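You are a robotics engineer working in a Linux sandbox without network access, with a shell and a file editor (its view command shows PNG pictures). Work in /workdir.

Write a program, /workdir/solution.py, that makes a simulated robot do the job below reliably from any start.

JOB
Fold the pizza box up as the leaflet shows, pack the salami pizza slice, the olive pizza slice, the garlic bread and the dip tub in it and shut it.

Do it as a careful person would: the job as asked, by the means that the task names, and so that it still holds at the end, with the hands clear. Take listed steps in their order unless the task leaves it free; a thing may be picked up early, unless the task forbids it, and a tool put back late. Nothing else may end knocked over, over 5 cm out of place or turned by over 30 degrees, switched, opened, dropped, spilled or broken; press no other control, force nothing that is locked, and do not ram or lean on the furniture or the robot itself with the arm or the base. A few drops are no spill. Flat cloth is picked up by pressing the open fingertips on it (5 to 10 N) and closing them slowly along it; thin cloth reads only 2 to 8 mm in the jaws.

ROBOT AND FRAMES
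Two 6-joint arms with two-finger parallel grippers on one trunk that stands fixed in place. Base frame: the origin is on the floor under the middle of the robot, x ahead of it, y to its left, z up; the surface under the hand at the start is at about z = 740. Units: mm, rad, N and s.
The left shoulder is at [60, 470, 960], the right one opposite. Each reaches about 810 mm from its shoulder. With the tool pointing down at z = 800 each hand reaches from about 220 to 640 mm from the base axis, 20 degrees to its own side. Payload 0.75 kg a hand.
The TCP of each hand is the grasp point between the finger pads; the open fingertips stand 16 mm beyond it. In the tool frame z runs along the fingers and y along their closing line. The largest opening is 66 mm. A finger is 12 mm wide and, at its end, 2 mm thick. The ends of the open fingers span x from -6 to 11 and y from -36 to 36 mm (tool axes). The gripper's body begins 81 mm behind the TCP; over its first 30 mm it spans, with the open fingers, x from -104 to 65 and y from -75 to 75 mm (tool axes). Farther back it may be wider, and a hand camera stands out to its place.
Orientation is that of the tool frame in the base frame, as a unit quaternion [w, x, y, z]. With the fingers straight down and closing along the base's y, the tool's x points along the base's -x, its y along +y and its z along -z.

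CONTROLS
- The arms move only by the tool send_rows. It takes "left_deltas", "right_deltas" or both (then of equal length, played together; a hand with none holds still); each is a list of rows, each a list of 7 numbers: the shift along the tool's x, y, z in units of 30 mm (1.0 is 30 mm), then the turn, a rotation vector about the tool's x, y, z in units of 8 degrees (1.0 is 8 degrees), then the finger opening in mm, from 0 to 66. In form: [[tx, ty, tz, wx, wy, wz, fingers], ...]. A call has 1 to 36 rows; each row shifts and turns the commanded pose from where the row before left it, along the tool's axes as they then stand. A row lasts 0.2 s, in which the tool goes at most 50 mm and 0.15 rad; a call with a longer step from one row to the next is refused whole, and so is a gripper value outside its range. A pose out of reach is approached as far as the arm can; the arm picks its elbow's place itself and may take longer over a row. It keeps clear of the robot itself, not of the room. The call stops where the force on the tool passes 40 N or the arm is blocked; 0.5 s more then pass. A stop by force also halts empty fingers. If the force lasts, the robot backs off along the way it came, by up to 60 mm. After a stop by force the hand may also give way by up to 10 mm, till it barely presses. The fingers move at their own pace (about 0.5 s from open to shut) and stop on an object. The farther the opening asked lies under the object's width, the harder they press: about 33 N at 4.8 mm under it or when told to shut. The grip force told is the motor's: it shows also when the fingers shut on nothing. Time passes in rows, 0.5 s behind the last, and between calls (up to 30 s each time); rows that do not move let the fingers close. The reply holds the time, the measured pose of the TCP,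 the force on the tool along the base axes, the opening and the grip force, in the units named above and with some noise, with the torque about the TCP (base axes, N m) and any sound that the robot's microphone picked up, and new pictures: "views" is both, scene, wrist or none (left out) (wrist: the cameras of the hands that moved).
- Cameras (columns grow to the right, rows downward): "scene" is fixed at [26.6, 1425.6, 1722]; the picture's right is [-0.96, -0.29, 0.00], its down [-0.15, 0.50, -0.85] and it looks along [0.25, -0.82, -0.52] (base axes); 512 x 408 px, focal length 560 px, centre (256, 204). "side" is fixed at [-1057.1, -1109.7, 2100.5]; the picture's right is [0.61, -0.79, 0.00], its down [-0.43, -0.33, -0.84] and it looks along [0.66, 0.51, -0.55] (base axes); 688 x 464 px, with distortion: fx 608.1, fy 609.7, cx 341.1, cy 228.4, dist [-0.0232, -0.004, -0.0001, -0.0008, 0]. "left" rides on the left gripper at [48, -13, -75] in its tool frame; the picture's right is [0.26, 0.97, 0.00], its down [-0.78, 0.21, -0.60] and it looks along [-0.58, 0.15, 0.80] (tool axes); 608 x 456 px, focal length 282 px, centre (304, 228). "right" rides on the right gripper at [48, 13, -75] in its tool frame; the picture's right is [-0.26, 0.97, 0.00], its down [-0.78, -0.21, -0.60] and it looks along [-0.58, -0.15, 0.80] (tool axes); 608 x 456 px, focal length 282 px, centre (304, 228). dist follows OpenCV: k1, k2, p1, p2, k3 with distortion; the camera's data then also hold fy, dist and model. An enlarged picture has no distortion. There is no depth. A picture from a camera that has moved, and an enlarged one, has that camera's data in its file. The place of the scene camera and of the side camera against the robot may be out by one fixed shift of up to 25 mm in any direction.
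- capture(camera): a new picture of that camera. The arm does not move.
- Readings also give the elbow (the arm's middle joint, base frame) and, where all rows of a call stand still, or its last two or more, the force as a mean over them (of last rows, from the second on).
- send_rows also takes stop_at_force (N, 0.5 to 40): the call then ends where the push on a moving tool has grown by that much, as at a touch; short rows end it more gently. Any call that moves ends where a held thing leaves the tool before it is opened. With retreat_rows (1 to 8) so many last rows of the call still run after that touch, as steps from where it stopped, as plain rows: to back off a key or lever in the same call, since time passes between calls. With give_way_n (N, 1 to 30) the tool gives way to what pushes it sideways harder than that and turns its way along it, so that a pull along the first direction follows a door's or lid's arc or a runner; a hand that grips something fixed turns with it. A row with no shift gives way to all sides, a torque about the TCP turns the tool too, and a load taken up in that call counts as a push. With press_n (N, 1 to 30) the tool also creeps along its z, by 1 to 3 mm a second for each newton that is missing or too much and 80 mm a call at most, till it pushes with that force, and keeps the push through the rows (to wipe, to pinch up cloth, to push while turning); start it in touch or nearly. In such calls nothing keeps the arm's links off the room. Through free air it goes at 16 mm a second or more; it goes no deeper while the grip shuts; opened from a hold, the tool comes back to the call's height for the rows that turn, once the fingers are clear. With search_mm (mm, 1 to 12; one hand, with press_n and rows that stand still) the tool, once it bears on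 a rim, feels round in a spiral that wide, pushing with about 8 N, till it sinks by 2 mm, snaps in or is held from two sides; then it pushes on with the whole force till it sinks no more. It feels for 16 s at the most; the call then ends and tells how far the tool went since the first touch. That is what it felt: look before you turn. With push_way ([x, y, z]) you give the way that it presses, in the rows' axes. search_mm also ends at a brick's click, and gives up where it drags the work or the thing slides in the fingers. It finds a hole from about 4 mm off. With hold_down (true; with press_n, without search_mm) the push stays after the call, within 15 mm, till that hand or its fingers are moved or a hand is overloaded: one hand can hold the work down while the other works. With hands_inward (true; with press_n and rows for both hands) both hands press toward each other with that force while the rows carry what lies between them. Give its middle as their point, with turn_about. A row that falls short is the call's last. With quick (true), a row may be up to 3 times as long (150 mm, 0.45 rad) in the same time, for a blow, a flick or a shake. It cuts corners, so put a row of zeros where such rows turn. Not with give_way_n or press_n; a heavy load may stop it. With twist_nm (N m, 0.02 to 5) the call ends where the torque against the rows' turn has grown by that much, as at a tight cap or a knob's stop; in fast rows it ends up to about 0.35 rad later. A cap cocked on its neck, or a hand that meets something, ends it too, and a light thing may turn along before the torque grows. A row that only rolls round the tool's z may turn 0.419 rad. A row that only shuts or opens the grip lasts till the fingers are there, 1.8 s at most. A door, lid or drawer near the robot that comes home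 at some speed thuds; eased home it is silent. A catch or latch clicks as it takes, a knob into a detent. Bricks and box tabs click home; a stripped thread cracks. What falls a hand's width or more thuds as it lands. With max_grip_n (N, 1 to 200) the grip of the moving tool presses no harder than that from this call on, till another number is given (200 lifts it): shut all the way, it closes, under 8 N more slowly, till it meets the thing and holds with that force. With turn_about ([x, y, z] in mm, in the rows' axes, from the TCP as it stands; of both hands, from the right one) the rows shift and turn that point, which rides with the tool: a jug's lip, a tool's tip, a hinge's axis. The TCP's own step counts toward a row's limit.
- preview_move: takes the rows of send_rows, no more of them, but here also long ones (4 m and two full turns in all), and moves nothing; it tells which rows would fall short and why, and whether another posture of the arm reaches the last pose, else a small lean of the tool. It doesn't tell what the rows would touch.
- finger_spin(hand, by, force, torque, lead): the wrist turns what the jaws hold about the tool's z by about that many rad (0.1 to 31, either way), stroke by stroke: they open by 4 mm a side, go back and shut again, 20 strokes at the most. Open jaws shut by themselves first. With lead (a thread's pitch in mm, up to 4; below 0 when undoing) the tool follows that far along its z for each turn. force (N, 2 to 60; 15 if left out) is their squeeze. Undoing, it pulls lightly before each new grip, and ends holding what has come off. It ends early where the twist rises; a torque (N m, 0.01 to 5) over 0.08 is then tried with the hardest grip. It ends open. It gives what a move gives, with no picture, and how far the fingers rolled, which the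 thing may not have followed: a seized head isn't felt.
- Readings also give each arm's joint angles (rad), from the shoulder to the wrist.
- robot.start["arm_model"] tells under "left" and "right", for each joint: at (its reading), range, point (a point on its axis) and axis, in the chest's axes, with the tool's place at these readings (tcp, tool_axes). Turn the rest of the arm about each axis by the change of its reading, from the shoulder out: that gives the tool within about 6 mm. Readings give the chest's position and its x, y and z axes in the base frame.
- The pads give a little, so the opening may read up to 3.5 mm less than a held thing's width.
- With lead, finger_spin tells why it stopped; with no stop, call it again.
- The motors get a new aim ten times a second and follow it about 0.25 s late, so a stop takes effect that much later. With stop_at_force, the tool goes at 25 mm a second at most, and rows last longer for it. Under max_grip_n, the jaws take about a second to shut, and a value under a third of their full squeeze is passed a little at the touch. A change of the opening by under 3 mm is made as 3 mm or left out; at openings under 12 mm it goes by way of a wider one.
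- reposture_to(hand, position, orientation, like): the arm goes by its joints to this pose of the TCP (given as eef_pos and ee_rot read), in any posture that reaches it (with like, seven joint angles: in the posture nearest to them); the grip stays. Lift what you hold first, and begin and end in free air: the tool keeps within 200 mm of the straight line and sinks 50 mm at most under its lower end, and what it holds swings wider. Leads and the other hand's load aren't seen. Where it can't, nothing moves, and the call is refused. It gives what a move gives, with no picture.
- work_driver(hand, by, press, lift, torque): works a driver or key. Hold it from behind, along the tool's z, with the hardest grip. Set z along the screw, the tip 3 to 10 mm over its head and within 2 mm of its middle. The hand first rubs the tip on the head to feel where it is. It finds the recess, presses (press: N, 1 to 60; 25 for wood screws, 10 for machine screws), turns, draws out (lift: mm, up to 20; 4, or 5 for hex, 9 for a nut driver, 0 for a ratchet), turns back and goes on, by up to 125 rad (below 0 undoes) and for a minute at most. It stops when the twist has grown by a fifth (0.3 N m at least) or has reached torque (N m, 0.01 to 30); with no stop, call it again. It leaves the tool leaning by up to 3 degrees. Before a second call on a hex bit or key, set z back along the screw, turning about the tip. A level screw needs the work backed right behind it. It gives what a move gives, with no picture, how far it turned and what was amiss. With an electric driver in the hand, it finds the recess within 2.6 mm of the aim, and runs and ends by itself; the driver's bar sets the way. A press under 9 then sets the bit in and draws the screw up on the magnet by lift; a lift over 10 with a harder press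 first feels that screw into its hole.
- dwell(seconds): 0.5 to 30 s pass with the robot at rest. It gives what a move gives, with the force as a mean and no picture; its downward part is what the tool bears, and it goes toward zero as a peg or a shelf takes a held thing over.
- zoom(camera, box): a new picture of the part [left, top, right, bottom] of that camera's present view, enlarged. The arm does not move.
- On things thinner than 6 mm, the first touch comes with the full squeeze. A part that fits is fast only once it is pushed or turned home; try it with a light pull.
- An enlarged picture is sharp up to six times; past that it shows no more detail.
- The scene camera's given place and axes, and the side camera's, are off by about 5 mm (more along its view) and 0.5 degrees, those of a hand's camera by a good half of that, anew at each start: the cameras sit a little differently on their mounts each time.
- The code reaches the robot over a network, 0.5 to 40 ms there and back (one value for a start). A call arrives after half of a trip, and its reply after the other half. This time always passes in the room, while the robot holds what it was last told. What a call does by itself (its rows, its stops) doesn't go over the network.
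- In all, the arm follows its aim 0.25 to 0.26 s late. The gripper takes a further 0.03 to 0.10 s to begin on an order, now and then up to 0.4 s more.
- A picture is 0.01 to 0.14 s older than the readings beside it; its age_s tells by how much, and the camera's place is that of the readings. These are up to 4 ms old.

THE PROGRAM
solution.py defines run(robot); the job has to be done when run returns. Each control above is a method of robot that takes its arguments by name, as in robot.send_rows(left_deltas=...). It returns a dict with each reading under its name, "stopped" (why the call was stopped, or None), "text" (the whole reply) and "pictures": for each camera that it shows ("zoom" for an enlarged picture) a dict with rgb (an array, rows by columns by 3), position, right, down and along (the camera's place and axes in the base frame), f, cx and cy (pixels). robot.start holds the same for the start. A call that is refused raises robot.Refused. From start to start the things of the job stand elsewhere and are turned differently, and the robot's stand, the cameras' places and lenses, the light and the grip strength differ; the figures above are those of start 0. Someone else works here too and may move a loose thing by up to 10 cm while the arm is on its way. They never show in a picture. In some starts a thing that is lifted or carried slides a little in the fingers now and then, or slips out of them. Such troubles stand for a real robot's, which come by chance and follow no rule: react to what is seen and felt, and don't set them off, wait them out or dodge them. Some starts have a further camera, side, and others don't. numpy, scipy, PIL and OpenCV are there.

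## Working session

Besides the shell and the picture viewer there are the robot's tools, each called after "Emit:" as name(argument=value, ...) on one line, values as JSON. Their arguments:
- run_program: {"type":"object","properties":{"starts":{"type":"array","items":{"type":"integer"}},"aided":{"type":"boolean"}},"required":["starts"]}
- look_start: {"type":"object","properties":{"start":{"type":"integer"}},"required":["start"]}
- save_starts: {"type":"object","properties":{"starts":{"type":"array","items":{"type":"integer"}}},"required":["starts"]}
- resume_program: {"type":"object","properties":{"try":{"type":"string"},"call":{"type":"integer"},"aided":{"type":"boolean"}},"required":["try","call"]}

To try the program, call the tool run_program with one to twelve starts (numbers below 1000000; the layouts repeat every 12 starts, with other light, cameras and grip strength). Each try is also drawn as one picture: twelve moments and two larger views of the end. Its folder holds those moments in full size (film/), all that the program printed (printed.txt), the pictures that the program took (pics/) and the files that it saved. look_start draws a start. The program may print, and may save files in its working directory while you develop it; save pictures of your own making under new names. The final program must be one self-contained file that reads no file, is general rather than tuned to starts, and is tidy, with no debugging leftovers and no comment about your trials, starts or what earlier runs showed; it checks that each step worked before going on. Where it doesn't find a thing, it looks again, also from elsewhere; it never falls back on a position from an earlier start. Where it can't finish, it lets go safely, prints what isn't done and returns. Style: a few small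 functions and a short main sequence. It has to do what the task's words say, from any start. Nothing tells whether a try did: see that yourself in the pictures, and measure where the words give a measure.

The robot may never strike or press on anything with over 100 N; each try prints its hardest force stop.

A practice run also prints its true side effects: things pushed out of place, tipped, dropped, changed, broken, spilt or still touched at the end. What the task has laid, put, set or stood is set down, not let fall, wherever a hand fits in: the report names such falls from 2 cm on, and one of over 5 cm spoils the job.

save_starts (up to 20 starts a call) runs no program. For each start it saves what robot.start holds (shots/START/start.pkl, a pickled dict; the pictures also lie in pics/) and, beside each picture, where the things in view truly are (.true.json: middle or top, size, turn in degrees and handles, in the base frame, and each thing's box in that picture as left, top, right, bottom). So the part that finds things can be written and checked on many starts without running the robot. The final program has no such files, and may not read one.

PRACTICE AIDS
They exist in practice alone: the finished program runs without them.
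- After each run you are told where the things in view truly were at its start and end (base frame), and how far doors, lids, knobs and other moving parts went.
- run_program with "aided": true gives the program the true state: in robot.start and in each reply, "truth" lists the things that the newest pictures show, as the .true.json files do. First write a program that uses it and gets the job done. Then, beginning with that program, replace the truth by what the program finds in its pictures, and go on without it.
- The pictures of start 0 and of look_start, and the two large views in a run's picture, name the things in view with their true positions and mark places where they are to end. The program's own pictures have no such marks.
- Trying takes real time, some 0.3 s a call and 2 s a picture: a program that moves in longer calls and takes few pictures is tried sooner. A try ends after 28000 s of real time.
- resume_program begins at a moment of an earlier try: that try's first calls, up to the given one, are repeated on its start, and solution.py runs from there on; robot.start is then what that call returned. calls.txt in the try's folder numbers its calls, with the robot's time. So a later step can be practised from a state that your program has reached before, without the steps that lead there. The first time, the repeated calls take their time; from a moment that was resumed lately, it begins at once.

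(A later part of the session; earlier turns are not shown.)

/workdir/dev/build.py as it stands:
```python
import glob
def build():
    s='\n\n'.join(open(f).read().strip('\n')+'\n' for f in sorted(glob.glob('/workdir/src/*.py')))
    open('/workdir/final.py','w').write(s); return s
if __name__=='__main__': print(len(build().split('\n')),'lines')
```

```bash
cd /workdir && sed -n 420,960p solution.py
```

```text
    @property
    def aim(self):
        return inv(self.box.pose) @ self.target

    @property
    def at(self):
        return inv(self.box.pose) @ self.pose(self.joints)

    def rows(self, path, pressing):
        """Rows for send_rows; each joint is sent ahead by its slack, on the side that it is moving to."""
        rows, last = [], self.chain(self.sent)[0]
        for pose, self.gap in path:
            joints = self.reach(pose, self.aimed)[0]
            if not pressing:
                self.lag = np.clip(self.lag + (joints - self.aimed) / np.radians(.12), -1, 1)
            self.aimed, self.sent, self.target = joints, joints + SLACK * self.lag, self.box.pose @ pose
            for step in between(last, self.chain(self.sent)[0], 44, 8):
                rows.append([*(six(inv(last) @ step) / np.repeat([30, 8], 3)).tolist(), float(self.gap)])
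                last = step
        return rows

    def follow(self, path, **options):
        """Plays a list of (pose, opening) and tells whether the arm got through it."""
        rows = self.rows(path, 'press_n' in options)
        for k in range(0, len(rows), 36):
            reply = self.read(self.robot.send_rows(**{self.name + '_deltas': rows[k:k + 36]}, **options))
            if reply['stopped'] or 'out of reach' in reply['text']:
                self.start_afresh()
                return False
        return True

    def press(self, path, force, way=-Z, **options):
        return self.follow(path, press_n=force, push_way=(unit(way) @ self.aim[:3, :3]).tolist(), **options)

    def grip(self, gap, force=200):
        return self.follow([(self.aim, gap)] * 2, max_grip_n=force)

    def glide(self, poses, gap):
        """Follows poses through free air, where the readings tell what the motors were last sent."""
        before = self.joints
        if not self.follow([(pose, self.gap if gap is None else gap) for pose in poses]):
            return False
        moved = (abs(self.lag) > .99) & (abs(self.joints - before) > np.radians(.3))
        stuck = self.sent - np.clip(self.sent, self.joints - SLACK, self.joints + SLACK)
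        self.sent = np.where(moved, self.joints + SLACK * self.lag, self.sent - np.clip(stuck, -NUDGE, NUDGE))
        self.aimed = self.joints
        self.lag = np.clip((self.sent - self.joints) / SLACK, -1, 1)
        return True

    def move(self, pose, gap=None, within=8):
        """Goes straight to a pose, and tells whether the fingertips came that near to it."""
        for _ in range(3):
            self.glide(between(self.aim, pose), gap)
            if norm(apply(self.at, TIP) - apply(pose, TIP)) < within:
                return True
        return False

    def rise(self, height=90, gap=None):
        lift = height - apply(self.aim, TIP)[2]
        if lift > 10:
            self.move(shift(z=lift) @ self.aim, gap, within=15)

    def travel(self, pose, gap=None):
        """Goes to a pose, the fingertips on a straight line and the wrist turning as its joints allow."""
        goal, end = self.posture(pose)[0], apply(pose, TIP)
        for _ in range(3):
            start, path = apply(self.aim, TIP), []
            for t in ramp(0, 1, int(max(norm(end - start) / 30, norm(goal - self.aimed) / .12)) + 1):
                R = (inv(self.box.pose) @ self.pose(self.aimed + t * (goal - self.aimed)))[:3, :3]
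                path.append(frame(R, start + t * (end - start) - R @ TIP))
            if self.glide(path, gap):
                return

    def wait(self, seconds):
        self.read(self.robot.dwell(seconds=seconds))

    def look(self):
        return View(self.robot.capture(camera=self.name)['pictures'][self.name], self.camera(self.joints))


# ---------------------------------------------------------------- knowing where the box and the hands are

ERROR_SPREAD = np.array([1, .4, .4, 2, 2, 3, 4, 4, 3, .2, .2, .2, .4, .4, .4, .3, .3, .3])
ANY_ANGLE = (0, 15, 30, 45, 60, 75, 90, 105)


def camera_place(view, mount):
    """Where the camera sits on the hand, from the sharp corners of the two open fingertips in its picture."""
    rays, corners = [], [(7, OPEN / 2, 16), (7, -OPEN / 2, 16)]
    for corner in corners:
        edges = corner + np.array([(0, 0, 0), (-10, 0, 0), (3, 4 * np.sign(corner[1]), -10)])
        tip, *beside = view.project(apply(inv(mount), edges))
        window = tip + np.stack(np.meshgrid(*[np.arange(-28, 28, .25)] * 2), -1)
        red = view.sample(view.rgb[..., 0], window)
        _, patches = cv2.connectedComponents(np.uint8(red < np.percentile(red, (5, 80)) @ (.55, .45)))
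        finger = window[patches == np.bincount(patches[patches > 0]).argmax()]
        pixel = finger[(finger @ unit(tip - beside).sum(0)).argmax()]
        rays.append(mount[:3, :3] @ unit([*(pixel - view.centre), view.f]))
    across = [np.eye(3) - np.outer(ray, ray) for ray in rays]
    return np.linalg.solve(sum(across), sum(A @ corner for A, corner in zip(across, corners)))


def calibrate(arm, sightings):
    """Finds the errors of the arm's readings, and the box's place, that best explain several sightings of it."""
    data, guess = [], arm.box.pose
    for joints, view, fit in sightings:
        seen = inv(view.camera) @ fit.box
        wobble = np.array([six(inv(seen) @ nudge(d) @ seen) for d in np.diag([.4, .4, .4, .1, .1, .1])])
        data.append((joints, seen, np.linalg.cholesky(inv(inv(fit.weight + np.eye(6) / 100) + wobble.T @ wobble))))

    def misfit(x):
        arm.errors, arm.box.pose = x[:18] * ERROR_SPREAD, guess @ shift(*x[18:20]) @ turn(Z, x[20])
        return np.concatenate([x[:18]] + [six(inv(arm.camera(q) @ seen) @ arm.box.pose) @ W for q, seen, W in data])

    misfit(least_squares(misfit, np.r_[arm.errors / ERROR_SPREAD, 0, 0, 0], loss='soft_l1', f_scale=3).x)
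    arm.target = arm.pose(arm.aimed)


def laid_flat(pose):
    return on_table(*pose[:2, 3], np.degrees(np.arctan2(pose[1, 0], pose[0, 0])))


def visit(arm, x, y, height, heading, lean=(0, 0)):
    """Takes the open hand to a place over the table, in the robot's frame, with its camera facing `heading`."""
    pose = tool((x, y, TABLE + height), (*lean, -1), np.array([-sin(heading), cos(heading), 0]))
    arm.rise(min(height, 110))
    arm.travel(inv(arm.box.pose) @ pose, OPEN)


def survey(arm, views, enough, reach=80, swing=10):
    """Visits places to look at the flat blank from, till `enough` of them have shown it."""
    sightings, places = [], []
    for place in views:
        visit(arm, *place)
        view = arm.look()
        fit = locate(view, arm.box.pose, [arm.box.angles], reach, swing, sure=False)
        if fit:
            places.append(camera_place(view, arm.mount))
            sightings.append((arm.joints, view, fit))
            arm.box.pose, arm.mount[:3, 3] = laid_flat(fit.box), np.median(places, 0)
            calibrate(arm, sightings)
        if len(sightings) == enough:
            return
    if len(sightings) < enough / 2:
        raise NotDone('the blank was not found')


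def sight(arm, options=({},), reach=40, swing=8):
    """Looks for the box near where it was, notes its pose and the creases that were in doubt, and tells if it could."""
    box = arm.box
    fit = locate(arm.look(), laid_flat(box.pose), [box.angles | option for option in options], reach, swing)
    if fit:
        box.pose = fit.box
        box.angles |= {crease: fit.angles[crease] for crease in options[0]}
    return fit is not None


def find_box(arm, options=({},)):
    """Looks for the box from high up, from one place after another."""
    x, y = arm.box.pose[:2, 3]
    views = {'right': [(x - 90, y - 60, 260, 0), (x - 40, y - 160, 240, 50), (x - 90, y - 20, 200, -50)],
             'left': [(x - 30, max(y + 200, 40), 220, -90), (x - 80, max(y + 160, 40), 260, -40)]}
    for (reach, swing), view in product(((130, 30), (230, 60)), views[arm.name]):
        visit(arm, *view)
        if sight(arm, options, reach, swing):
            return
    raise NotDone('the box was lost from sight')


def hover(arm, pose, options=({},), reach=40, swing=8):
    """Takes the hand to a pose over the box and makes sure of the box from there, if need be from higher up."""
    for again in (False, True, True):
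        arm.rise(min(apply(pose, TIP)[2], 80))
        arm.travel(pose, OPEN)
        if not sight(arm, options, reach, swing):
            if again:
                return
            find_box(arm, options)
        if norm(apply(arm.aim, TIP) - apply(pose, TIP)) < 30:
            return
    arm.travel(pose)


# ---------------------------------------------------------------- handling the card

Flap = namedtuple('Flap', 'crease edge width way seen_from')


def flap(crease, x, y, outward, width, way, seen_from=-25):
    """A flap, worked at the point (x, y) of its crease, with the tool's y pointing out (1) or in (-1).

    While it is low, its slope shows best from `seen_from` mm outside the crease.
    """
    return Flap(crease, shift(x, y, CARD) @ turn(Z, outward), width, way, seen_from)


FAR_SIDE = flap('far side', -96.5, 0, 180, 48.3, -1)
NEAR_SIDE = flap('near side', 96.5, 0, 0, 48.3, 1)
FRONT = flap('front', 0, -101.7, -90, 47.9, 1)
WALL_TOP = flap('wall top', 0, -149.6, -90, 54.4, 1)
NEAR_WING = flap('near wing', 91.7, 225, 0, 40.7, 1, 60)
FAR_WING = flap('far wing', -91.7, 250, 180, 40.7, -1, 70)
LID_FLAP = flap('lid flap', 0, 343, 90, 40.5, -1)
NEAR_HOLD, FAR_HOLD, FRONT_HOLD = tool((99, 20, 26), -Z, X), tool((-99, 20, 26), -Z, X), tool((20, -98, 27), -Z, -Y)
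BITES = ((20, 25, 4), (24, 21, 6), (15, 14, 10), (24, 24, 6))   # press (N), squeeze (N) and push (mm) on a flat flap


def leaning(flap, x, z, tilt, gap=0):
    """The tool's pose with its inner fingertip at (x, z) from the crease, the fingers pointing out by `tilt`."""
    along = (sin(tilt), 0, -cos(tilt))
    return flap.edge @ tool((x, 0, z), along, flap.way * X, at=TIP - flap.way * gap / 2 * Y)


def bring(arm, poses, width):
    """Takes the shut hand along these poses, going on after a stop as long as it holds something this wide."""
    for _ in range(6):
        nearest = np.argmin([norm(pose[:3, 3] - arm.at[:3, 3]) for pose in poses])
        if arm.glide(poses[nearest:], 0):
            return arm.opening >= width - 1
        arm.follow([(arm.aim, 0)] * 12)         # time for empty fingers to shut
        if arm.opening < width - 1:
            break
    return False


def drag(arm, x, y):
    """Drags the flat blank under two fingertips till its far side lies at (x, y) and faces clear of the arm's line."""
    for _ in range(8):
        pose = arm.box.pose
        askew = six(inv(on_table(0, 0, 172)) @ pose)[5]
        goal = pose @ turn(Z, -max(askew, 0))
        goal[:2, 3] += (x, y) - (goal @ FAR_SIDE.edge)[:2, 3]
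        ways = {v: (apply(inv(pose) @ goal, v * Y) - v * Y) * (1, 1, 0) for v in (20, 300)}
        v = 20 if norm(ways[20]) > 30 else 300 if askew > 8 else None
        if v is None:
            return
        start = tool((0, v, CARD), -Z, X)
        arm.travel(shift(z=90) @ start, 40)
        arm.move(shift(z=12) @ start)
        arm.press([(start, 40)] * 4, 5)
        arm.press([(pose, 40) for pose in between(start, shift(*ways[v] * 1.15) @ start, 10)], 5)
        arm.box.pose = pose @ (shift(*ways[v]) if v == 20 else turn(Z, -np.degrees(ways[v][0] / v)))
        hover(arm, shift(z=150) @ start, reach=80, swing=16)
    raise NotDone('the blank could not be dragged into place')


def carry(arm, x, y, hold=NEAR_HOLD):
    """Slides the box to (x, y) by one of its walls, and turns it square to the robot."""
    goal = on_table(x, y)
    for _ in range(3):
        off = six(inv(goal) @ arm.box.pose)
        if norm(off[:2]) < 15 and abs(off[5]) < 4:
            return
        hover(arm, shift(-hold[0, 3] / 4, 0, 120) @ hold)
        arm.move(shift(z=35) @ hold, 40)
        arm.move(hold, within=3)
        arm.grip(0, 20)
        if arm.opening > .8:
            arm.follow([(pose, 0) for pose in between(hold, inv(arm.box.pose) @ goal @ hold, 12, 3)])
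            arm.box.pose = laid_flat(arm.pose(arm.joints) @ inv(hold))
        arm.grip(40)
        arm.rise()
    if norm((goal - arm.box.pose)[:2, 3]) > 30:
        raise NotDone('the box could not be slid into place')


def pin(arm, x, y, along, closing, force):
    """Holds the card down at (x, y) with the shut fingers till the hand is next moved."""
    hover(arm, tool((x, y, 110), along, closing))
    arm.move(tool((x, y, 12), along, closing), 0)
    for _ in range(3):
        if arm.press([(tool((x, y, CARD), along, closing), 0)] * 5, force, hold_down=True):
            return
    raise NotDone('the box could not be held down')


def fingertips(arm, flap):
    """Where the inner and the outer one of the open fingertips are, from a flap's crease."""
    tips = TIP + np.outer((-1, 1), flap.way * OPEN / 2 * Y)
    return apply(inv(laid_flat(arm.box.pose) @ flap.edge) @ arm.pose(arm.joints), tips)


def level(arm, flap, press, tilt):
    """Rocks the pressing hand till one fingertip bears on the card and the other on the table; gives that tilt."""
    def feel():
        press(tilt)
        inner, outer = fingertips(arm, flap)[:, 2]
        heights.append(outer)
        return inner - outer

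    heights = []
    step = feel()
    while tilt < 3 and (step > CARD or heights[-1] < min(heights[-4:]) + .4):
        tilt += .7
        step = feel()
    table = min(heights[-4:])
    while tilt > -8 and step < CARD + .2 and heights[-1] > table + .25:
        tilt -= .6
        step = feel()
    return tilt


def wedge(arm, flap, force, squeeze, push):
    """Raises a low flap: one fingertip pins the card behind the crease with `force`, the other lifts the flap's edge.

    To get hold of an edge that lies flat, the outer fingertip slides up to it on the table and squeezes hard.
    """
    angle = arm.box.angles[flap.crease]
    flat, behind = angle < 12, OPEN - flap.width * cos(angle)
    tilt, x = (-6, 7 - behind) if flat else (0, 5 - behind)
    keep = min(6, OPEN - 9 - flap.width)
    shoulder = apply(inv(arm.box.pose @ flap.edge), arm.pivots[1])
    down = flap.edge[:3, :3] @ (.35 * min(unit(shoulder[:2])[0], 0), 0, -1)     # a pressing arm tends to stretch

    def pose(x, z, tilt):
        return leaning(flap, x, z + max(0, -OPEN * sin(tilt) - CARD), tilt, OPEN)

    def press(tilt, force=15):
        return arm.press([(pose(x, 1, tilt), OPEN)] * 2, force, down)

    def least_gap(tilt):
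        """The opening that keeps the inner fingertip out of the crease."""
        lift = max(0, flap.width * sin(angle) - 6) + keep * sin(max(tilt, 0))
        return np.sqrt(flap.width ** 2 - lift ** 2) + keep * cos(tilt)

    arm.move(pose(x, 55, tilt), OPEN)
    arm.move(pose(x, 7, tilt), within=1.5)
    arm.follow([(pose(x, z, tilt), OPEN) for z in ramp(7, 1, 3)])
    if not flat:
        x -= 3
    bears = press(tilt, 4) and press(tilt, 8)
    while bears and flat and fingertips(arm, flap)[1, 0] > flap.width - 3 and x > -behind - 30:
        x -= 3
        bears = press(tilt, 8)
    bears = bears and press(tilt, 12) and press(tilt)
    if bears and flat:
        tilt = level(arm, flap, press, tilt)
        bears = all(press(tilt, more) for more in reversed(range(force, 15, -3)))
    if bears and arm.press([(pose(x, 1, tilt), max(least_gap(0), flat * 54))] * 3, force, down, max_grip_n=squeeze):
        tilts = np.r_[ramp(tilt, 10, 8), ramp(10, 22 if angle < 6 else 30, 8)]
        gaps = [max(least_gap(t), flat * (arm.opening - 3 - (k + 1) // 3 * 3)) for k, t in enumerate(tilts)]
        path = [(pose(x - min(push, 2 * k + 2), 1, t), gaps[k]) for k, t in enumerate(tilts)]
        if all(arm.press(part, force, flap.edge[:3, :3] @ (-.2, 0, -1)) for part in (path[:8], path[8:])):
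            arm.wait(3)
    x, tilt = fingertips(arm, flap)[0, 0], np.degrees(np.arcsin(arm.aim[:3, 2] @ flap.edge[:3, 0]))
    arm.press([(pose(x, 1, tilt), arm.gap)] * 4, 3)
    arm.follow([(pose(x, 12, tilt), OPEN)] * 2, max_grip_n=200)
    arm.move(pose(x, 75, tilt / 2))


def overbend(arm, flap, most):
    """Pinches a steep flap near its edge and bends it far past upright, so that it springs back to upright."""
    angle = arm.box.angles[flap.crease]
    low = max(7, flap.width * sin(angle) - 15)
    x = (flap.width * cos(angle) + low * cos(angle) / sin(angle)) / 2
    radius = flap.width * (1 - sin(angle)) + low
    lean = np.degrees(np.arctan((99 + radius) / 75)) - 4

    def pose(bend, radius=radius):
        return leaning(flap, x + radius * cos(bend), radius * sin(bend) - CARD / 2, min(bend - 90, lean))

    arm.move(pose(90, 70), 56)
    arm.move(pose(90, low), within=2)
    arm.follow([(pose(90, z), 0) for z in (low, low, *ramp(low, radius, 5))], max_grip_n=15)
    if arm.opening > .8:
        if arm.follow([(pose(bend), 0) for bend in (90, *ramp(90, most, 17))], max_grip_n=200):
            arm.wait(4)
        reached = 90 + np.degrees(np.arcsin(arm.aim[:3, 2] @ flap.edge[:3, 0]))
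        arm.follow([(pose(bend), 0) for bend in ramp(reached, 90, 12)])
    arm.grip(36)
    arm.rise()


def fold(arm, flap, goal, put_back, most=156):
    """Works on a flap till it rests at `goal` degrees or more; `put_back` returns the box to where this is done."""
    def look():
        last = arm.box.angles[flap.crease]
        options = [{flap.crease: angle} for angle in ANY_ANGLE if angle > last - 25]
        hover(arm, leaning(flap, flap.seen_from if last < 50 else -25, 100, 0), options)
        arm.box.angles[flap.crease] = min(arm.box.angles[flap.crease], 88)
        return arm.box.angles[flap.crease]

    put_back()
    place, bites = arm.box.pose @ flap.edge, cycle(BITES)
    for _ in range(50):
        angle = look()
        if angle >= goal:
            return
        if norm((arm.box.pose @ flap.edge - place)[:2, 3]) > 30:
            put_back()
            hover(arm, leaning(flap, -25, 100, 0))
        if angle < 6:
            wedge(arm, flap, *next(bites))
        elif angle < 12:
            wedge(arm, flap, force=15, squeeze=25, push=4)
        elif angle < 54:
            wedge(arm, flap, force=15, squeeze=9, push=10)
        else:
            overbend(arm, flap, most)
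            goal -= 3 * (angle > 70)        # a flap that has been bent over twice gains little more
    raise NotDone(f'the {flap.crease} does not stay up')


def turn_ear(arm, u, v):
    """Pinches the ear at the corner (u, v) of the box and rolls it far inward, so that it springs back to square."""
    ear = f"{'near' if u > 0 else 'far'} {'back' if v > 0 else 'front'} ear"

    def pose(bend, z=22):
        outward = np.array([u * cos(bend), v * sin(bend), 0])
        return tool((u * (96.5 - 38 * sin(bend)), v * (98.2 + 38 * cos(bend)), z), -Z, -v * outward)

    for angles in [(-5,)] + 4 * [(-5, 25, 55)]:
        hover(arm, pose(0, 100), options=[{ear: angle} for angle in angles])
        angle = arm.box.angles[ear]
        arm.move(shift(2 * u) @ pose(angle, 60), 30)
        arm.move(shift(2 * u) @ pose(angle), within=2)
        arm.grip(0)
        rolled = arm.opening > .8 and arm.follow([(pose(bend), 0) for bend in ramp(angle, 150, 22)])
        if rolled:
            arm.wait(4)
            rolled = arm.opening > .8
            arm.follow([(pose(bend), 0) for bend in ramp(150, 90, 9)])
        arm.grip(24)
        arm.rise()
        if rolled:
            arm.box.angles[ear] = 86
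            return
    raise NotDone(f'the {ear} could not be turned in')


def roll_over(arm):
    """Gets a fingertip under the inner wall and pushes it up, over the ears and down into the box."""
    way = np.array([(112, 11, 35, 0), (93, 11, 35, 0), (84, 20, 35, 0), (72, 32, 35, 0), (59, 44, 35, 0),
                    (45, 56, 30, 25), (31, 64, 25, 50), (5, 70, 20, 50), (-12, 69, 18, 50), (-24, 65, 15, 50),
                    (-31, 56, 12, 50), (-33, 46, 10, 50), (-32, 38, 7, 42), (-29, 31, 5, 36), (-20, 21, 0, 24),
                    (-9, 16, 0, 12)], float)    # fingertip from the front crease, lean of the fingers, opening
    hover(arm, leaning(FRONT, 90, 110, -20))
    arm.move(leaning(FRONT, 115, 55, -35), 0)
    arm.move(leaning(FRONT, 112, 11, -35), within=2)
    steps = np.concatenate([ramp(a, b, int(norm((b - a)[:2]) / 3) + 2) for a, b in zip(way, way[1:])])
    arm.follow([(leaning(FRONT, x, z, -lean, gap), gap) for x, z, lean, gap in steps])
    return arm.grip(0) and arm.opening > 7          # the fingers then hold both walls


def click_home(arm):
    """Squeezes the doubled wall low down and rocks it till both tabs have clicked into the floor."""
    def pose(x, z, tilt=0):
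        return leaning(FRONT, x, z, tilt)

    arm.clicks = 0
    for low in (5, 3, 7, 4):
        arm.follow([(pose(-11, 16), 26)] * 2 + [(pose(-11, z), 26) for z in ramp(16, low, 4)])
        arm.follow([(pose(-8, low + 1), 0)] * 3)
        for tilt in (-8, 4, -8, 4, -8, 4, 0):
            arm.follow([(p, 0) for p in between(arm.aim, pose(-5, low + 1, tilt), degrees=2.5)])
        if arm.clicks >= 2:
            break
    arm.grip(30)
    arm.rise()
    return arm.clicks >= 2


def sweep(arm, flap):
    """Wipes an upright flap over flat with one fingertip, so that it springs back to lean inward."""
    def pose(bend):
        return leaning(flap, 30 * cos(bend) + 3.5 * sin(bend), 30 * sin(bend) - 3.5 * cos(bend) - CARD / 2, 0)

    for _ in range(3):
        hover(arm, leaning(flap, -40, 100, 0), options=[{flap.crease: angle} for angle in (70, 85, 100)])
        if arm.box.angles[flap.crease] > 96:
            return
        arm.move(shift(z=45) @ pose(60), 0)
        arm.move(pose(60), within=3)
        if arm.follow([(pose(bend), 0) for bend in ramp(60, 176, 19)]):
            arm.wait(4)
            arm.follow([(pose(bend), 0) for bend in ramp(176, 80, 8)])
        arm.rise()
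    raise NotDone(f'the {flap.crease} does not lean inward')


def lift_back(arm):
    """Swings the back wall and the lid up by the near wing, and lets them sink back to rest."""
    def pose(bend, z=18):
        tilt = min(.55 * bend, 35)
        return tool(apply(turn(X, bend, (0, 101.7, CARD / 2)), (93.5, 250, z)), (0, sin(tilt), -cos(tilt)), X)

    for _ in range(3):
        hover(arm, shift(-25) @ pose(0, 100))
        arm.move(pose(0, 60), 30)
        arm.move(pose(0), within=3)
        arm.grip(0, 15)
        lifted = arm.opening > .8 and arm.follow([(pose(bend), 0) for bend in ramp(0, 91, 24)])
        if lifted:
            arm.wait(4)
            arm.follow([(pose(bend), 0) for bend in ramp(91, 50, 9)])
        arm.grip(30)
        arm.move(arm.aim @ shift(z=-60))
        arm.rise(200)
        hover(arm, tool((-30, 290, 220), -Z, X), options=[{'back': angle} for angle in (0, 15, 30, 45)])
        if arm.box.angles['back'] > 15:
            return
    raise NotDone('the back wall could not be raised')


def lid_angles(slope):
    back = min(.87 * slope, 91)
    return {'back': back, 'lid': slope - back}


def lid_pose(slope):
    """The pose in which the shut fingers bear on the outside of the lid, near its end, when it has this slope."""
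    lid, tilt = panel_frames(dict.fromkeys(PANELS, 0) | lid_angles(slope))['lid'], np.interp(slope, (90, 180), (15, 40))
    point = apply(lid, (0, 344.5, 0)) + (0, 2, -18) if slope < 90 else apply(lid, (0, 326.5, -2))
    return tool(point, (0, -sin(tilt), -cos(tilt)), -Y)


def get_behind_lid(arm, slope):
    start = lid_pose(slope) @ shift(y=-25)
    _, y, z = apply(start, TIP)
    arm.rise(min(z + 110, 290))
    hover(arm, tool((0, y, min(z + 130, 290)), -Z, X))
    arm.travel(shift(z=50) @ start, 0)
    arm.move(start, within=3)


def push_lid(arm, start, end):
    return bring(arm, [lid_pose(slope) for slope in ramp(start, end, int(abs(end - start) / 3) + 1)], 0)


def swing_lid(left, right, slope):
    """Pushes the open lid past upright while the other hand holds the box; gives the lid's slope then."""
    left.travel(shift(z=55) @ FRONT_HOLD, 34)
    left.move(FRONT_HOLD, within=2)
    left.grip(0)
    get_behind_lid(right, slope)
    push_lid(right, slope, 120)
    left.grip(44)
    left.move(turn(X, 20, apply(left.aim, TIP)) @ left.aim)     # upright, the rising hand would catch the flap
    return 120
```

```bash
cd /workdir && sed -n 960,1339p solution.py
```

```text
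def tuck_lid(left, right, slope):
    """Lowers the lid while the other hand pushes its flap in behind the front wall; gives the lid's slope then."""
    ready = tool((0, -116, 66), (0, 1.7, -1), -X)
    left.travel(shift(0, -30, 30) @ ready, 0)
    left.move(ready, within=2)
    get_behind_lid(right, slope)
    push_lid(right, slope, 162)
    left.move(shift(y=30) @ left.aim, within=2)
    push_lid(right, 162, 171)
    return 171


# ---------------------------------------------------------------- the food

Food = namedtuple('Food', 'name top width outline marks tint holds run_up')
Plan = namedtuple('Plan', 'start end entry grip')
LOOKOUTS = [(460, 320, 230, 0), (440, 200, 240, 90), (290, 300, 240, 0), (440, 400, 220, -90), (370, 130, 220, -90),
            (300, 130, 220, 0), (450, 160, 200, -30)]
CORNERS = [(40, -38), (-40, -38), (40, 42), (-40, 42)]


def oval(a, b, x=0, y=0):
    return np.array([(x + a * cos(t), y + b * sin(t), 0) for t in range(0, 360, 10)])


def soft(value, no, yes):
    return np.clip((value - no) / (yes - no), 0, 1)


def hue(r, g, b):
    """Near 0 for yellow and near 1 for red, whatever the camera's saturation."""
    return np.log(r / g) / np.maximum(np.log(r / b), .3)


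def red(r, g, b):
    return soft(hue(r, g, b), .5, .72)


def black(r, g, b):
    return soft(r / cv2.dilate(r, np.ones((13, 13))), .85, .6) * soft(cv2.blur(np.log(r / b), (13, 13)), .15, .3)


def pale(r, g, b):
    return soft(hue(r, g, b), .36, .26) * soft(np.log(r / b), .16, .26)


def green(r, g, b):
    return soft(np.log(g / r), .1, .3)


# A food's frame lies under its middle, and it is known by marks of one tint on its top.  A hold is the middle and
# the heading of the closing line.  A slice is too wide at its crust and slips from a grip on both straight sides,
# so the open fingers take a run-up along one side and the crust, which are more nearly parallel, till they jam.
SLICE = np.array([(0, -42, 0)] + [(82 * sin(t), 82 * cos(t) - 42, 0) for t in range(-28, 29, 7)])
SLICE_HOLDS = [(-1.5, 15.5, 132), (1.5, 15.5, -132)]
SALAMI = [oval(9.5, 9.5, x, y) for x, y in ((-11, 8), (15.5, 10), (1, -14))]
OLIVES = [oval(5.3, 5.3, x, y) for x, y in ((-17.5, 10), (-1, 13), (16, 11.5), (-7, -4), (8, -2.5), (0, -19.5))]
FOODS = [Food('salami pizza slice', 15, 58, SLICE, SALAMI, red, SLICE_HOLDS, 15),
         Food('olive pizza slice', 16.5, 58, SLICE, OLIVES, black, SLICE_HOLDS, 15),
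         Food('garlic bread', 19, 42, oval(39, 23), [oval(36, 20.5)], pale, [(0, 0, 90), (0, 0, 270)], 0),
         Food('dip tub', 21.5, 42, oval(23, 23), [oval(23, 23)], green, [(0, 0, a) for a in range(0, 360, 30)], 0)]


def stencil(food, yaw):
    """Weights, one to the mm, that give the share of tint on a food's marks less the share just around them."""
    marks = [np.int32((apply(turn(Z, yaw), mark)[:, :2] + 45) * 16) + 6 for mark in food.marks]
    on = cv2.resize(cv2.fillPoly(np.zeros((364, 364), 'f4'), marks, 1, shift=2), (91, 91), interpolation=cv2.INTER_AREA)
    around = cv2.dilate(on, cv2.getStructuringElement(cv2.MORPH_ELLIPSE, (9, 9))) - on
    return on / on.sum() - around / around.sum()


def ground_under(view, food, pose):
    """The height of what a food lies on: the board, or else the table or the box's floor."""
    radius = norm(food.outline, axis=1).max() + 6
    ring = view.sample(view.tone, view.project(apply(inv(view.camera) @ pose, oval(radius, radius)))[None])
    on_board = pose[1, 3] > BOARD_EDGE and (ring > 0).sum() > .3 * (ring < 0).sum()
    return BOARD if on_board else TABLE + CARD / 2


def spot(view, food, x, y, reach):
    """The food's pose in the robot's frame if the picture shows it within `reach` of (x, y), else None."""
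    def match(ground, yaws):
        steps = np.arange(-reach - 45, reach + 46)
        plane = np.dstack([*np.meshgrid(x + steps, y + steps), np.full((len(steps),) * 2, ground)])
        pixels = view.project(apply(inv(view.camera), plane + food.top * Z))
        tint = food.tint(*cv2.split(view.sample(view.rgb, pixels) + 1e-3))
        found = [(cv2.minMaxLoc(cv2.matchTemplate(tint, stencil(food, yaw), cv2.TM_CCORR)), yaw) for yaw in yaws]
        (_, score, _, (column, row)), yaw = max(found, key=lambda f: f[0][1])
        return score, yaw, shift(*plane[row + 45, column + 45]) @ turn(Z, yaw)

    _, yaw, pose = match(BOARD, range(0, 360, 10))
    score, _, pose = match(ground_under(view, food, pose), range(yaw - 6, yaw + 7))
    return pose if score > .55 else None


def notice(arm, lying, x, y, reach):
    """Takes a picture and notes in `lying` the pose of each food that it shows within `reach` of (x, y)."""
    view = arm.look()
    for food in FOODS:
        pose = spot(view, food, x, y, reach)
        if pose is not None:
            lying[food.name] = pose


def inspect(arm, lying, food, pose):
    """Looks at a food and its neighbours from a pose, and tells whether it lies where it was thought to."""
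    arm.travel(pose, OPEN)
    expected = lying.pop(food.name)
    notice(arm, lying, *expected[:2, 3], 110)
    return food.name in lying and norm((lying[food.name] - expected)[:2, 3]) < 15


def grips(food, outward):
    """The tool's poses before and at each grip on a food, the surest first; the arm stretches `outward`."""
    found = []
    for (x, y, line), way, pitch, roll in product(food.holds, (X, -X), range(-30, 31, 6), (0, 4, -4, 8, -8)):
        hold, hand = shift(x, y) @ turn(Z, line), turn(X, pitch) @ turn(Y, roll) @ tool((0, 0, 0), -Z, way, (2, 0, 10))
        heights = apply(hand, list(product((-6, 6), (-food.width / 2, food.width / 2), TIP[2:])))[:, 2]
        entry, grip = (hold @ shift(0, -back, 3.5 - heights.min()) @ hand for back in (food.run_up, 0))
        too_high = max(np.ptp(heights) + 9 - food.top, 0)
        found.append((abs(pitch - 2) + 2 * abs(roll) + 6 * too_high + 2 * grip[:3, 0] @ outward, entry, grip))
    return [poses for _, *poses in sorted(found, key=lambda f: f[0])]


def keep_off(points, outlines):
    return all(cv2.pointPolygonTest(np.float32(outline[:, :2]), point[:2].tolist(), True) < -1
               for outline in outlines for point in points)


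def has_room(poses, gap, outlines):
    """Whether at these poses the fingers keep off the box's walls and off the foods with these outlines."""
    fingers = [(x, side * (gap / 2 + 2 + depth / 3), TIP[2] - depth) for depth in range(0, 80, 5)
               for x in (-3 - .38 * depth, 2, 7 + .33 * depth) for side in (-1, 1)]
    fingers = np.concatenate([apply(pose, fingers) for pose in poses])
    at_wall = abs(abs(fingers[fingers[:, 2] < 55, :2]).max(1) - 99) < 11
    return not at_wall.any() and keep_off(fingers[fingers[:, 2] < fingers[:, 2].min() + 17], outlines)


def places(food, outlines):
    """Poses for a food in the free corners of the box, those first that leave most room around it."""
    for x, y in CORNERS:
        found = []
        for yaw in range(0, 360, 15):
            outline = apply(turn(Z, yaw), food.outline)
            middle = (x, y, CARD) - (outline.min(0) + outline.max(0)) / 2
            room = min(norm(outline + middle, axis=1).min(), 15) - np.ptp(outline, axis=0).max()
            if keep_off([middle, *(outline + middle)], outlines):
                found.append((room, shift(*middle) @ turn(Z, yaw)))
        yield from (pose for _, pose in sorted(found, key=lambda f: -f[0]))


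def way_in(start, end):
    """A food's poses on its way into the box: low over the board, higher only at the walls."""
    return [shift(z=np.interp(abs(pose[:2, 3]).max(), (160, 205), (76, 42)) - pose[2, 3]) @ pose
            for pose in (start, *between(start, end, 15))]


def needs_turn(arm, pose):
    return norm(rotation_vector(inv(arm.aim) @ pose)) > 20


def plan(arm, lying, food, close):
    """The food's pose, a free place for it in the box, and the entry and grip with which the arm can lay it there.

    A hand that is `close` over the food keeps its heading if it can.
    """
    poses = {name: inv(arm.box.pose) @ pose for name, pose in lying.items()}
    others = [apply(poses[other.name], other.outline) for other in FOODS if other is not food and other.name in poses]
    start, ends = poses[food.name], list(places(food, others))
    hands = grips(food, -unit(apply(inv(lying[food.name]), arm.pivots[1]) * (1, 1, 0)))
    for hand in sorted(hands, key=lambda hand: close and needs_turn(arm, start @ hand[0])):
        high = shift(z=70) @ start @ hand[0]
        joints, miss = arm.posture(high)
        if miss < .5 and has_room(start @ hand, OPEN, others) and arm.manages([high, *start @ hand], joints):
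            for end in ends:
                way = [pose @ hand[1] for pose in (*way_in(start, end), end)]
                if has_room(end @ hand, min(food.width + 14, OPEN), others) and arm.manages(way, joints):
                    return Plan(start, end, *hand)


def take(arm, entry, grip, least):
    """Closes softly on a food and lifts it a little; tells whether it stays in the fingers, at least this wide."""
    arm.travel(shift(z=30) @ entry)
    arm.move(shift(z=22) @ entry, within=1.5)
    arm.glide(between(arm.aim, entry, 6), OPEN)
    arm.move(entry, within=2)
    if norm(apply(arm.at, TIP) - apply(entry, TIP)) > 5:
        return False
    grip = shift(*(grip - entry)[:3, 3] / 3) @ grip
    arm.glide(between(entry, grip, 4), OPEN)
    arm.move(grip, within=2)
    arm.grip(0, 4)
    arm.wait(2)
    if least < arm.opening and bring(arm, [shift(z=z) @ grip for z in (0, 5, 10, 15)], least):
        arm.wait(1)
        if least < arm.opening < OPEN - 3:
            return True
        arm.move(grip, arm.opening, within=2)
    return False


def approach(arm, lying, food, lookouts):
    """Finds a food and comes down over it, looking again on the way; gives the plan for it, or None without one."""
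    for _ in range(12):
        if food.name not in lying:
            visit(arm, *next(lookouts))
            notice(arm, lying, 470, 210, 290)
            continue
        arm.rise(85)
        for height, close in ((75, False), (35, True), (0, True)):
            way = plan(arm, lying, food, close)
            if way is None:
                return None
            pose = shift(z=height) @ way.start @ way.entry
            if close and needs_turn(arm, pose) or height and not inspect(arm, lying, food, pose):
                break
        else:
            return way
    return None


def put_in(arm, lying, food, way):
    """One try at laying a food in the box.  If it has slid in the fingers, they keep higher so as not to land on it."""
    start, end, entry, grip = way
    firm, loose = food.width - 9, 8
    held = take(arm, start @ entry, start @ grip, firm)
    held = held and bring(arm, [pose @ grip for pose in way_in(start, end)], loose)
    for pose, least in ((shift(z=22) @ end @ grip, loose), (shift(z=1) @ end @ grip, firm)):
        held = held and arm.opening > least and bring(arm, between(arm.aim, pose), least)
        if held:
            arm.move(pose, within=2)
    lying[food.name] = arm.pose(arm.joints) @ inv(grip)
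    arm.grip(min(max(arm.opening, food.width) + 14, OPEN))
    arm.move(arm.aim @ inv(grip) @ entry)
    arm.rise(75)
    inspect(arm, lying, food, shift(z=10) @ arm.aim)


def is_packed(box, lying, food):
    if food.name not in lying:
        return False
    return abs(apply(shift(y=-2) @ inv(box.pose) @ lying[food.name], food.outline)[:, :2]).max() < 88


# ---------------------------------------------------------------- the job

OVER_FRONT = tool((0, -130, 170), -Z, -X)      # from here the left hand sees into the box


def park(arm):
    visit(arm, 370, 330 if arm.name == 'left' else -440, 260, 0)


def lay_out(left, right):
    survey(right, [(290, y, 310, 0) for y in (-190, -60, -330)], 1, 260, 60)
    drag(right, 465, -170)
    survey(right, [(300, -130, 190, 0), (400, -110, 130, 80), (380, -380, 140, -80), (430, -230, 150, 10, (-.3, 0)),
                   (380, -150, 120, -70, (0, .5)), (330, -300, 150, 60, (.3, -.3))], 6)
    park(right)
    survey(left, [(330, 30, 220, -60), (340, 40, 130, -100), (370, 20, 130, -10, (0, -.6)),
                  (340, 0, 120, -90, (.2, -.6)), (300, -10, 170, -10)], 5)
    park(left)


def fold_sides(left, right):
    fold(right, FAR_SIDE, 85, lambda: drag(right, 465, -170))
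    fold(right, NEAR_SIDE, 85, lambda: carry(right, 412, -160, FAR_HOLD))


def fold_ears(left, right):
    for u, place, x in ((1, (398, -160), -50), (-1, (362, -180), 30)):
        carry(right, *place)
        pin(left, x, -190, (0, .9, -1), X, 12)
        for v in (1, -1):
            turn_ear(right, u, v)
        left.rise(120)
    park(left)


def fold_front(left, right):
    """Rolls the front wall over the ears; where it catches on them, it is let spring back and rolled again."""
    def wall(*angles):
        return dict(zip(('front', 'wall top', 'inner wall'), angles))

    fold(right, WALL_TOP, 24, lambda: carry(right, 365, -178))
    for _ in range(5):
        carry(right, 385, -75)
        pin(right, 0, 0, (0, -.8, -1), -Y, 14)
        rolled = roll_over(left)
        park(right)
        if rolled and click_home(left):
            left.box.angles |= wall(89.5, 80, 100) | {'near side': 89, 'far side': 89}
            left.box.angles |= {'near front ear': 90, 'far front ear': 90}
            park(left)
            return
        left.grip(30)
        hover(left, OVER_FRONT, [wall(0, 25, 0), wall(50, 45, 8), wall(65, 65, 8), wall(65, 70, 40)])
        park(left)
    raise NotDone('the tabs of the front wall did not click in')


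def fold_lid(left, right):
    fold(right, NEAR_WING, 84, lambda: carry(right, 414, 10))
    fold(right, FAR_WING, 84, lambda: carry(right, 400, 10))
    fold(right, LID_FLAP, 80, lambda: carry(right, 395, -5), most=162)
    carry(right, 385, 25)
    right.travel(leaning(LID_FLAP, -40, 130, 0))
    pin(left, -20, 10, (0, .8, -1), X, 14)
    sweep(right, LID_FLAP)


def raise_back(left, right):
    lift_back(right)
    park(left)
    carry(right, 345, 30)
    park(right)


def pack_food(left, right):
    """Lays the foods in the box; where one can't be got at, the box is slid aside and the others come first."""
    lying, order = {}, list(FOODS)
    lookouts, stands = cycle(LOOKOUTS), cycle([(325, -20), (350, 30)])
    for _ in range(15):
        hover(left, OVER_FRONT)
        notice(left, lying, *left.box.pose[:2, 3], 150)
        waiting = [food for food in order if not is_packed(left.box, lying, food)]
        if not waiting:
            return
        food = waiting[0]
        way = approach(left, lying, food, lookouts)
        if way:
            put_in(left, lying, food, way)
        else:
            lying.pop(food.name, None)
            order.sort(key=lambda other: other is food)
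            carry(left, *next(stands), FRONT_HOLD)
    raise NotDone('this could not be laid in the box: ' + ', '.join(food.name for food in waiting))


def shut_lid(left, right):
    angles = left.box.angles
    for _ in range(4):
        slope = angles['back'] + angles['lid'] - 6
        hover(left, OVER_FRONT)
        slope = (swing_lid if slope < 110 else tuck_lid)(left, right, slope)
        left.move(left.aim @ shift(z=-50))
        left.move(shift(0, -110, 60) @ left.aim)
        if push_lid(right, slope, 181):
            right.press([(right.aim, 0)] * 5, 8)
            right.wait(3)
        right.rise(230)
        park(left)
        right.wait(10)
        hover(right, tool((90, 40, 220), -Z, -Y), [lid_angles(slope) for slope in (60, 100, 130, 160, 180)])
        if angles['back'] + angles['lid'] > 175:
            park(right)
            return
    raise NotDone('the lid does not stay shut')


STEPS = [('laying the blank out', lay_out), ('folding the sides up', fold_sides), ('turning the ears in', fold_ears),
         ('rolling the front wall', fold_front), ('folding up the flaps of the lid', fold_lid),
         ('raising the back wall', raise_back), ('packing the food', pack_food), ('shutting the lid', shut_lid)]


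def run(robot):
    box = SimpleNamespace(pose=on_table(400, -130), angles=dict.fromkeys(PANELS, 0.))
    left, right = Arm(robot, 'left', box), Arm(robot, 'right', box)
    for k, (_, step) in enumerate(STEPS):
        try:
            step(left, right)
        except (NotDone, robot.Refused) as reason:
            for arm in (left, right):
                arm.start_afresh()
                arm.grip(min(arm.opening + 20, OPEN))
                arm.rise(150)
            print(f'Stopped because {reason}. Not done:', ', '.join(name for name, _ in STEPS[k:]))
            return
```

```bash
cd /workdir && python3 dev/build.py && diff final.py tmp/final_115.py; cat dev/tilt2.py; cat dev/stack.py; nproc
```

```text
1367 lines
13c13
< from scipy.optimize import least_squares, minimize
---
> from scipy.optimize import least_squares
1041,1066c1041
< def tint_on(view, food, plane, reach):
<     """How strongly the picture shows a food's tint, a value to the mm, within `reach` of a plane's origin."""
<     steps = np.arange(-reach, reach + 1)
<     pixels = view.project(apply(inv(view.camera) @ plane, np.dstack(np.meshgrid(steps, steps, 0))))
<     return food.tint(*cv2.split(view.sample(view.rgb, pixels) + 1e-3))
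< 
< 
< def propped(view, food, flat):
<     """The score and the pose that suit a food best if it has fallen onto something, and so lies high or aslant."""
<     weights, top = stencil(food, 0), flat @ shift(z=food.top)
<     nearer = unit(view.camera[:3, 3] - top[:3, 3])
< 
<     def plane(d):
<         return shift(*4 * d[2] * nearer) @ top @ nudge(d * (1, 1, 0, 8, 8, 3))
< 
<     def misfit(d):
<         return norm(d[3:5]) / 200 - (tint_on(view, food, plane(d), 45) * weights).sum()
< 
<     guesses = [(0, 0, near, x, y, 0) for near in (1, 5) for x, y in ((0, 0), (2, 0), (-2, 0), (0, 2), (0, -2))]
<     fits = [minimize(misfit, d, method='Nelder-Mead', options={'initial_simplex': d + 1.5 * np.eye(7, 6), 'xatol': .1,
<                                                                'fatol': .002}) for d in guesses]
<     best = min(fits, key=lambda fit: fit.fun)
<     return -best.fun, plane(best.x) @ shift(z=-food.top)
< 
< 
< def spot(view, food, x, y, reach, closely):
---
> def spot(view, food, x, y, reach):
1069c1044,1047
<         tint = tint_on(view, food, shift(x, y, ground + food.top), reach + 45)
---
>         steps = np.arange(-reach - 45, reach + 46)
>         plane = np.dstack([*np.meshgrid(x + steps, y + steps), np.full((len(steps),) * 2, ground)])
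>         pixels = view.project(apply(inv(view.camera), plane + food.top * Z))
>         tint = food.tint(*cv2.split(view.sample(view.rgb, pixels) + 1e-3))
1072c1050
<         return score, yaw, shift(x + column - reach, y + row - reach, ground) @ turn(Z, yaw)
---
>         return score, yaw, shift(*plane[row + 45, column + 45]) @ turn(Z, yaw)
1076,1079d1053
<     if closely and .35 < score < .85:
<         better, aslant = propped(view, food, pose)
<         if better > max(score + .08, .78):
<             return aslant
1083c1057
< def notice(arm, lying, x, y, reach, sought=None):
---
> def notice(arm, lying, x, y, reach):
1087c1061
<         pose = spot(view, food, x, y, reach, food is sought)
---
>         pose = spot(view, food, x, y, reach)
1096c1070
<     notice(arm, lying, *expected[:2, 3], 110, food)
---
>     notice(arm, lying, *expected[:2, 3], 110)
1113d1086
<     """Whether all points lie beside or above the foods with these outlines."""
1115c1088
<                for outline in outlines for point in points[points[:, 2] < outline[:, 2].mean() + 20])
---
>                for outline in outlines for point in points)
1124c1097
<     return not at_wall.any() and keep_off(fingers, outlines)
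---
>     return not at_wall.any() and keep_off(fingers[fingers[:, 2] < fingers[:, 2].min() + 17], outlines)
1135c1108
<             if keep_off(np.r_[[middle], outline + middle], outlines):
---
>             if keep_off([middle, *(outline + middle)], outlines):
1195c1168
<             notice(arm, lying, 470, 210, 290, food)
---
>             notice(arm, lying, 470, 210, 290)
import sys; sys.path.insert(0,'/workdir/dev')
from tilt import *
run=sys.argv[2]; seen=set(); n=0
for k,v,tool,things in views(run,first=30):
    for food in F.FOODS[:2] if run[:3]=='116' else F.FOODS:
        c=v.on_plane(np.array([0,-.35,1.]),765); near=tool[2,3]<900
        args=(*c[:2],90) if near else (470,210,290)
        p=F.spot(v,food,*args,False); s0=F.spot.score
        if not .35<s0<.85: continue
        key=(food.name,round(s0*30),round(tool[2,3]/20),*np.round(c[:2]/20))
        if key in seen: continue
        seen.add(key); t=time.time(); q=F.spot(v,food,*args,True)
        if q is not None and (p is None or abs(p-q).max()>1e-6):
            n+=1; print(run[-3:],k,food.name[:3],f"d{F.norm(v.camera[:3,3]-q[:3,3]):.0f} {100*s0:.0f} -> {desc(q)} {time.time()-t:.1f}s",end=' ; ')
    if n>=int(sys.argv[1]): break
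print()
from harness import *
import harness
def stack(left,right,offset):
    left.box.pose=F.on_table(345,30); S.B=S.E['left']@left.box.pose; harness.boxframe=lambda r,B:B
    def hover(arm,pose,*a,**k): arm.rise(80); arm.travel(pose,66)
    F.hover=hover; F.carry=lambda *a:out('carry',end=' ')
    packed=F.is_packed; F.is_packed=lambda box,lying,food: 'slice' not in food.name or packed(box,lying,food)
    put=F.put_in; first=[True]
    def put_in(arm,lying,food,way):
        if not first[0]: return put(arm,lying,food,way)
        first[0]=False; start,end,entry,grip=way
        t=S.things['olive pizza slice']['centre']; o=F.apply(F.inv(S.B),t)
        d=F.unit((o-start[:3,3])*(1,1,0)); over=F.turn(F.Z,offset[2],start[:3,3])@start; over[:3,3]=o+d*offset[0]+np.cross(F.Z,d)*offset[1]; over[2,3]=40
        F.take(arm,start@entry,start@grip,40); F.bring(arm,[p@grip for p in F.between(F.shift(z=30)@start,over,15)],8)
        arm.grip(66); arm.move(arm.aim@F.inv(grip)@entry); lying[food.name]=arm.pose(arm.joints)@F.inv(grip); arm.rise(75)
        F.inspect(arm,lying,food,F.shift(z=10)@arm.aim); out('\nDROPPED',rel(food.name),rel('olive pizza slice'))
        n=[0]; app=F.approach
        def approach(*a):
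            n[0]+=1
            if n[0]>6: raise F.NotDone('enough')
            return app(*a)
        F.approach=approach
    F.put_in=put_in
    F.pack_food(left,right)
def front(left,right):
    F.fold(right,F.WALL_TOP,24,lambda:F.carry(right,365,-178)); out(state()); save('wt',left,right)
    F.carry(right,385,-75); F.pin(right,0,0,(0,-.8,-1),-F.Y,14); save('pin',left,right)
    F.roll_over(left); save('rolled',left,right)
2
```

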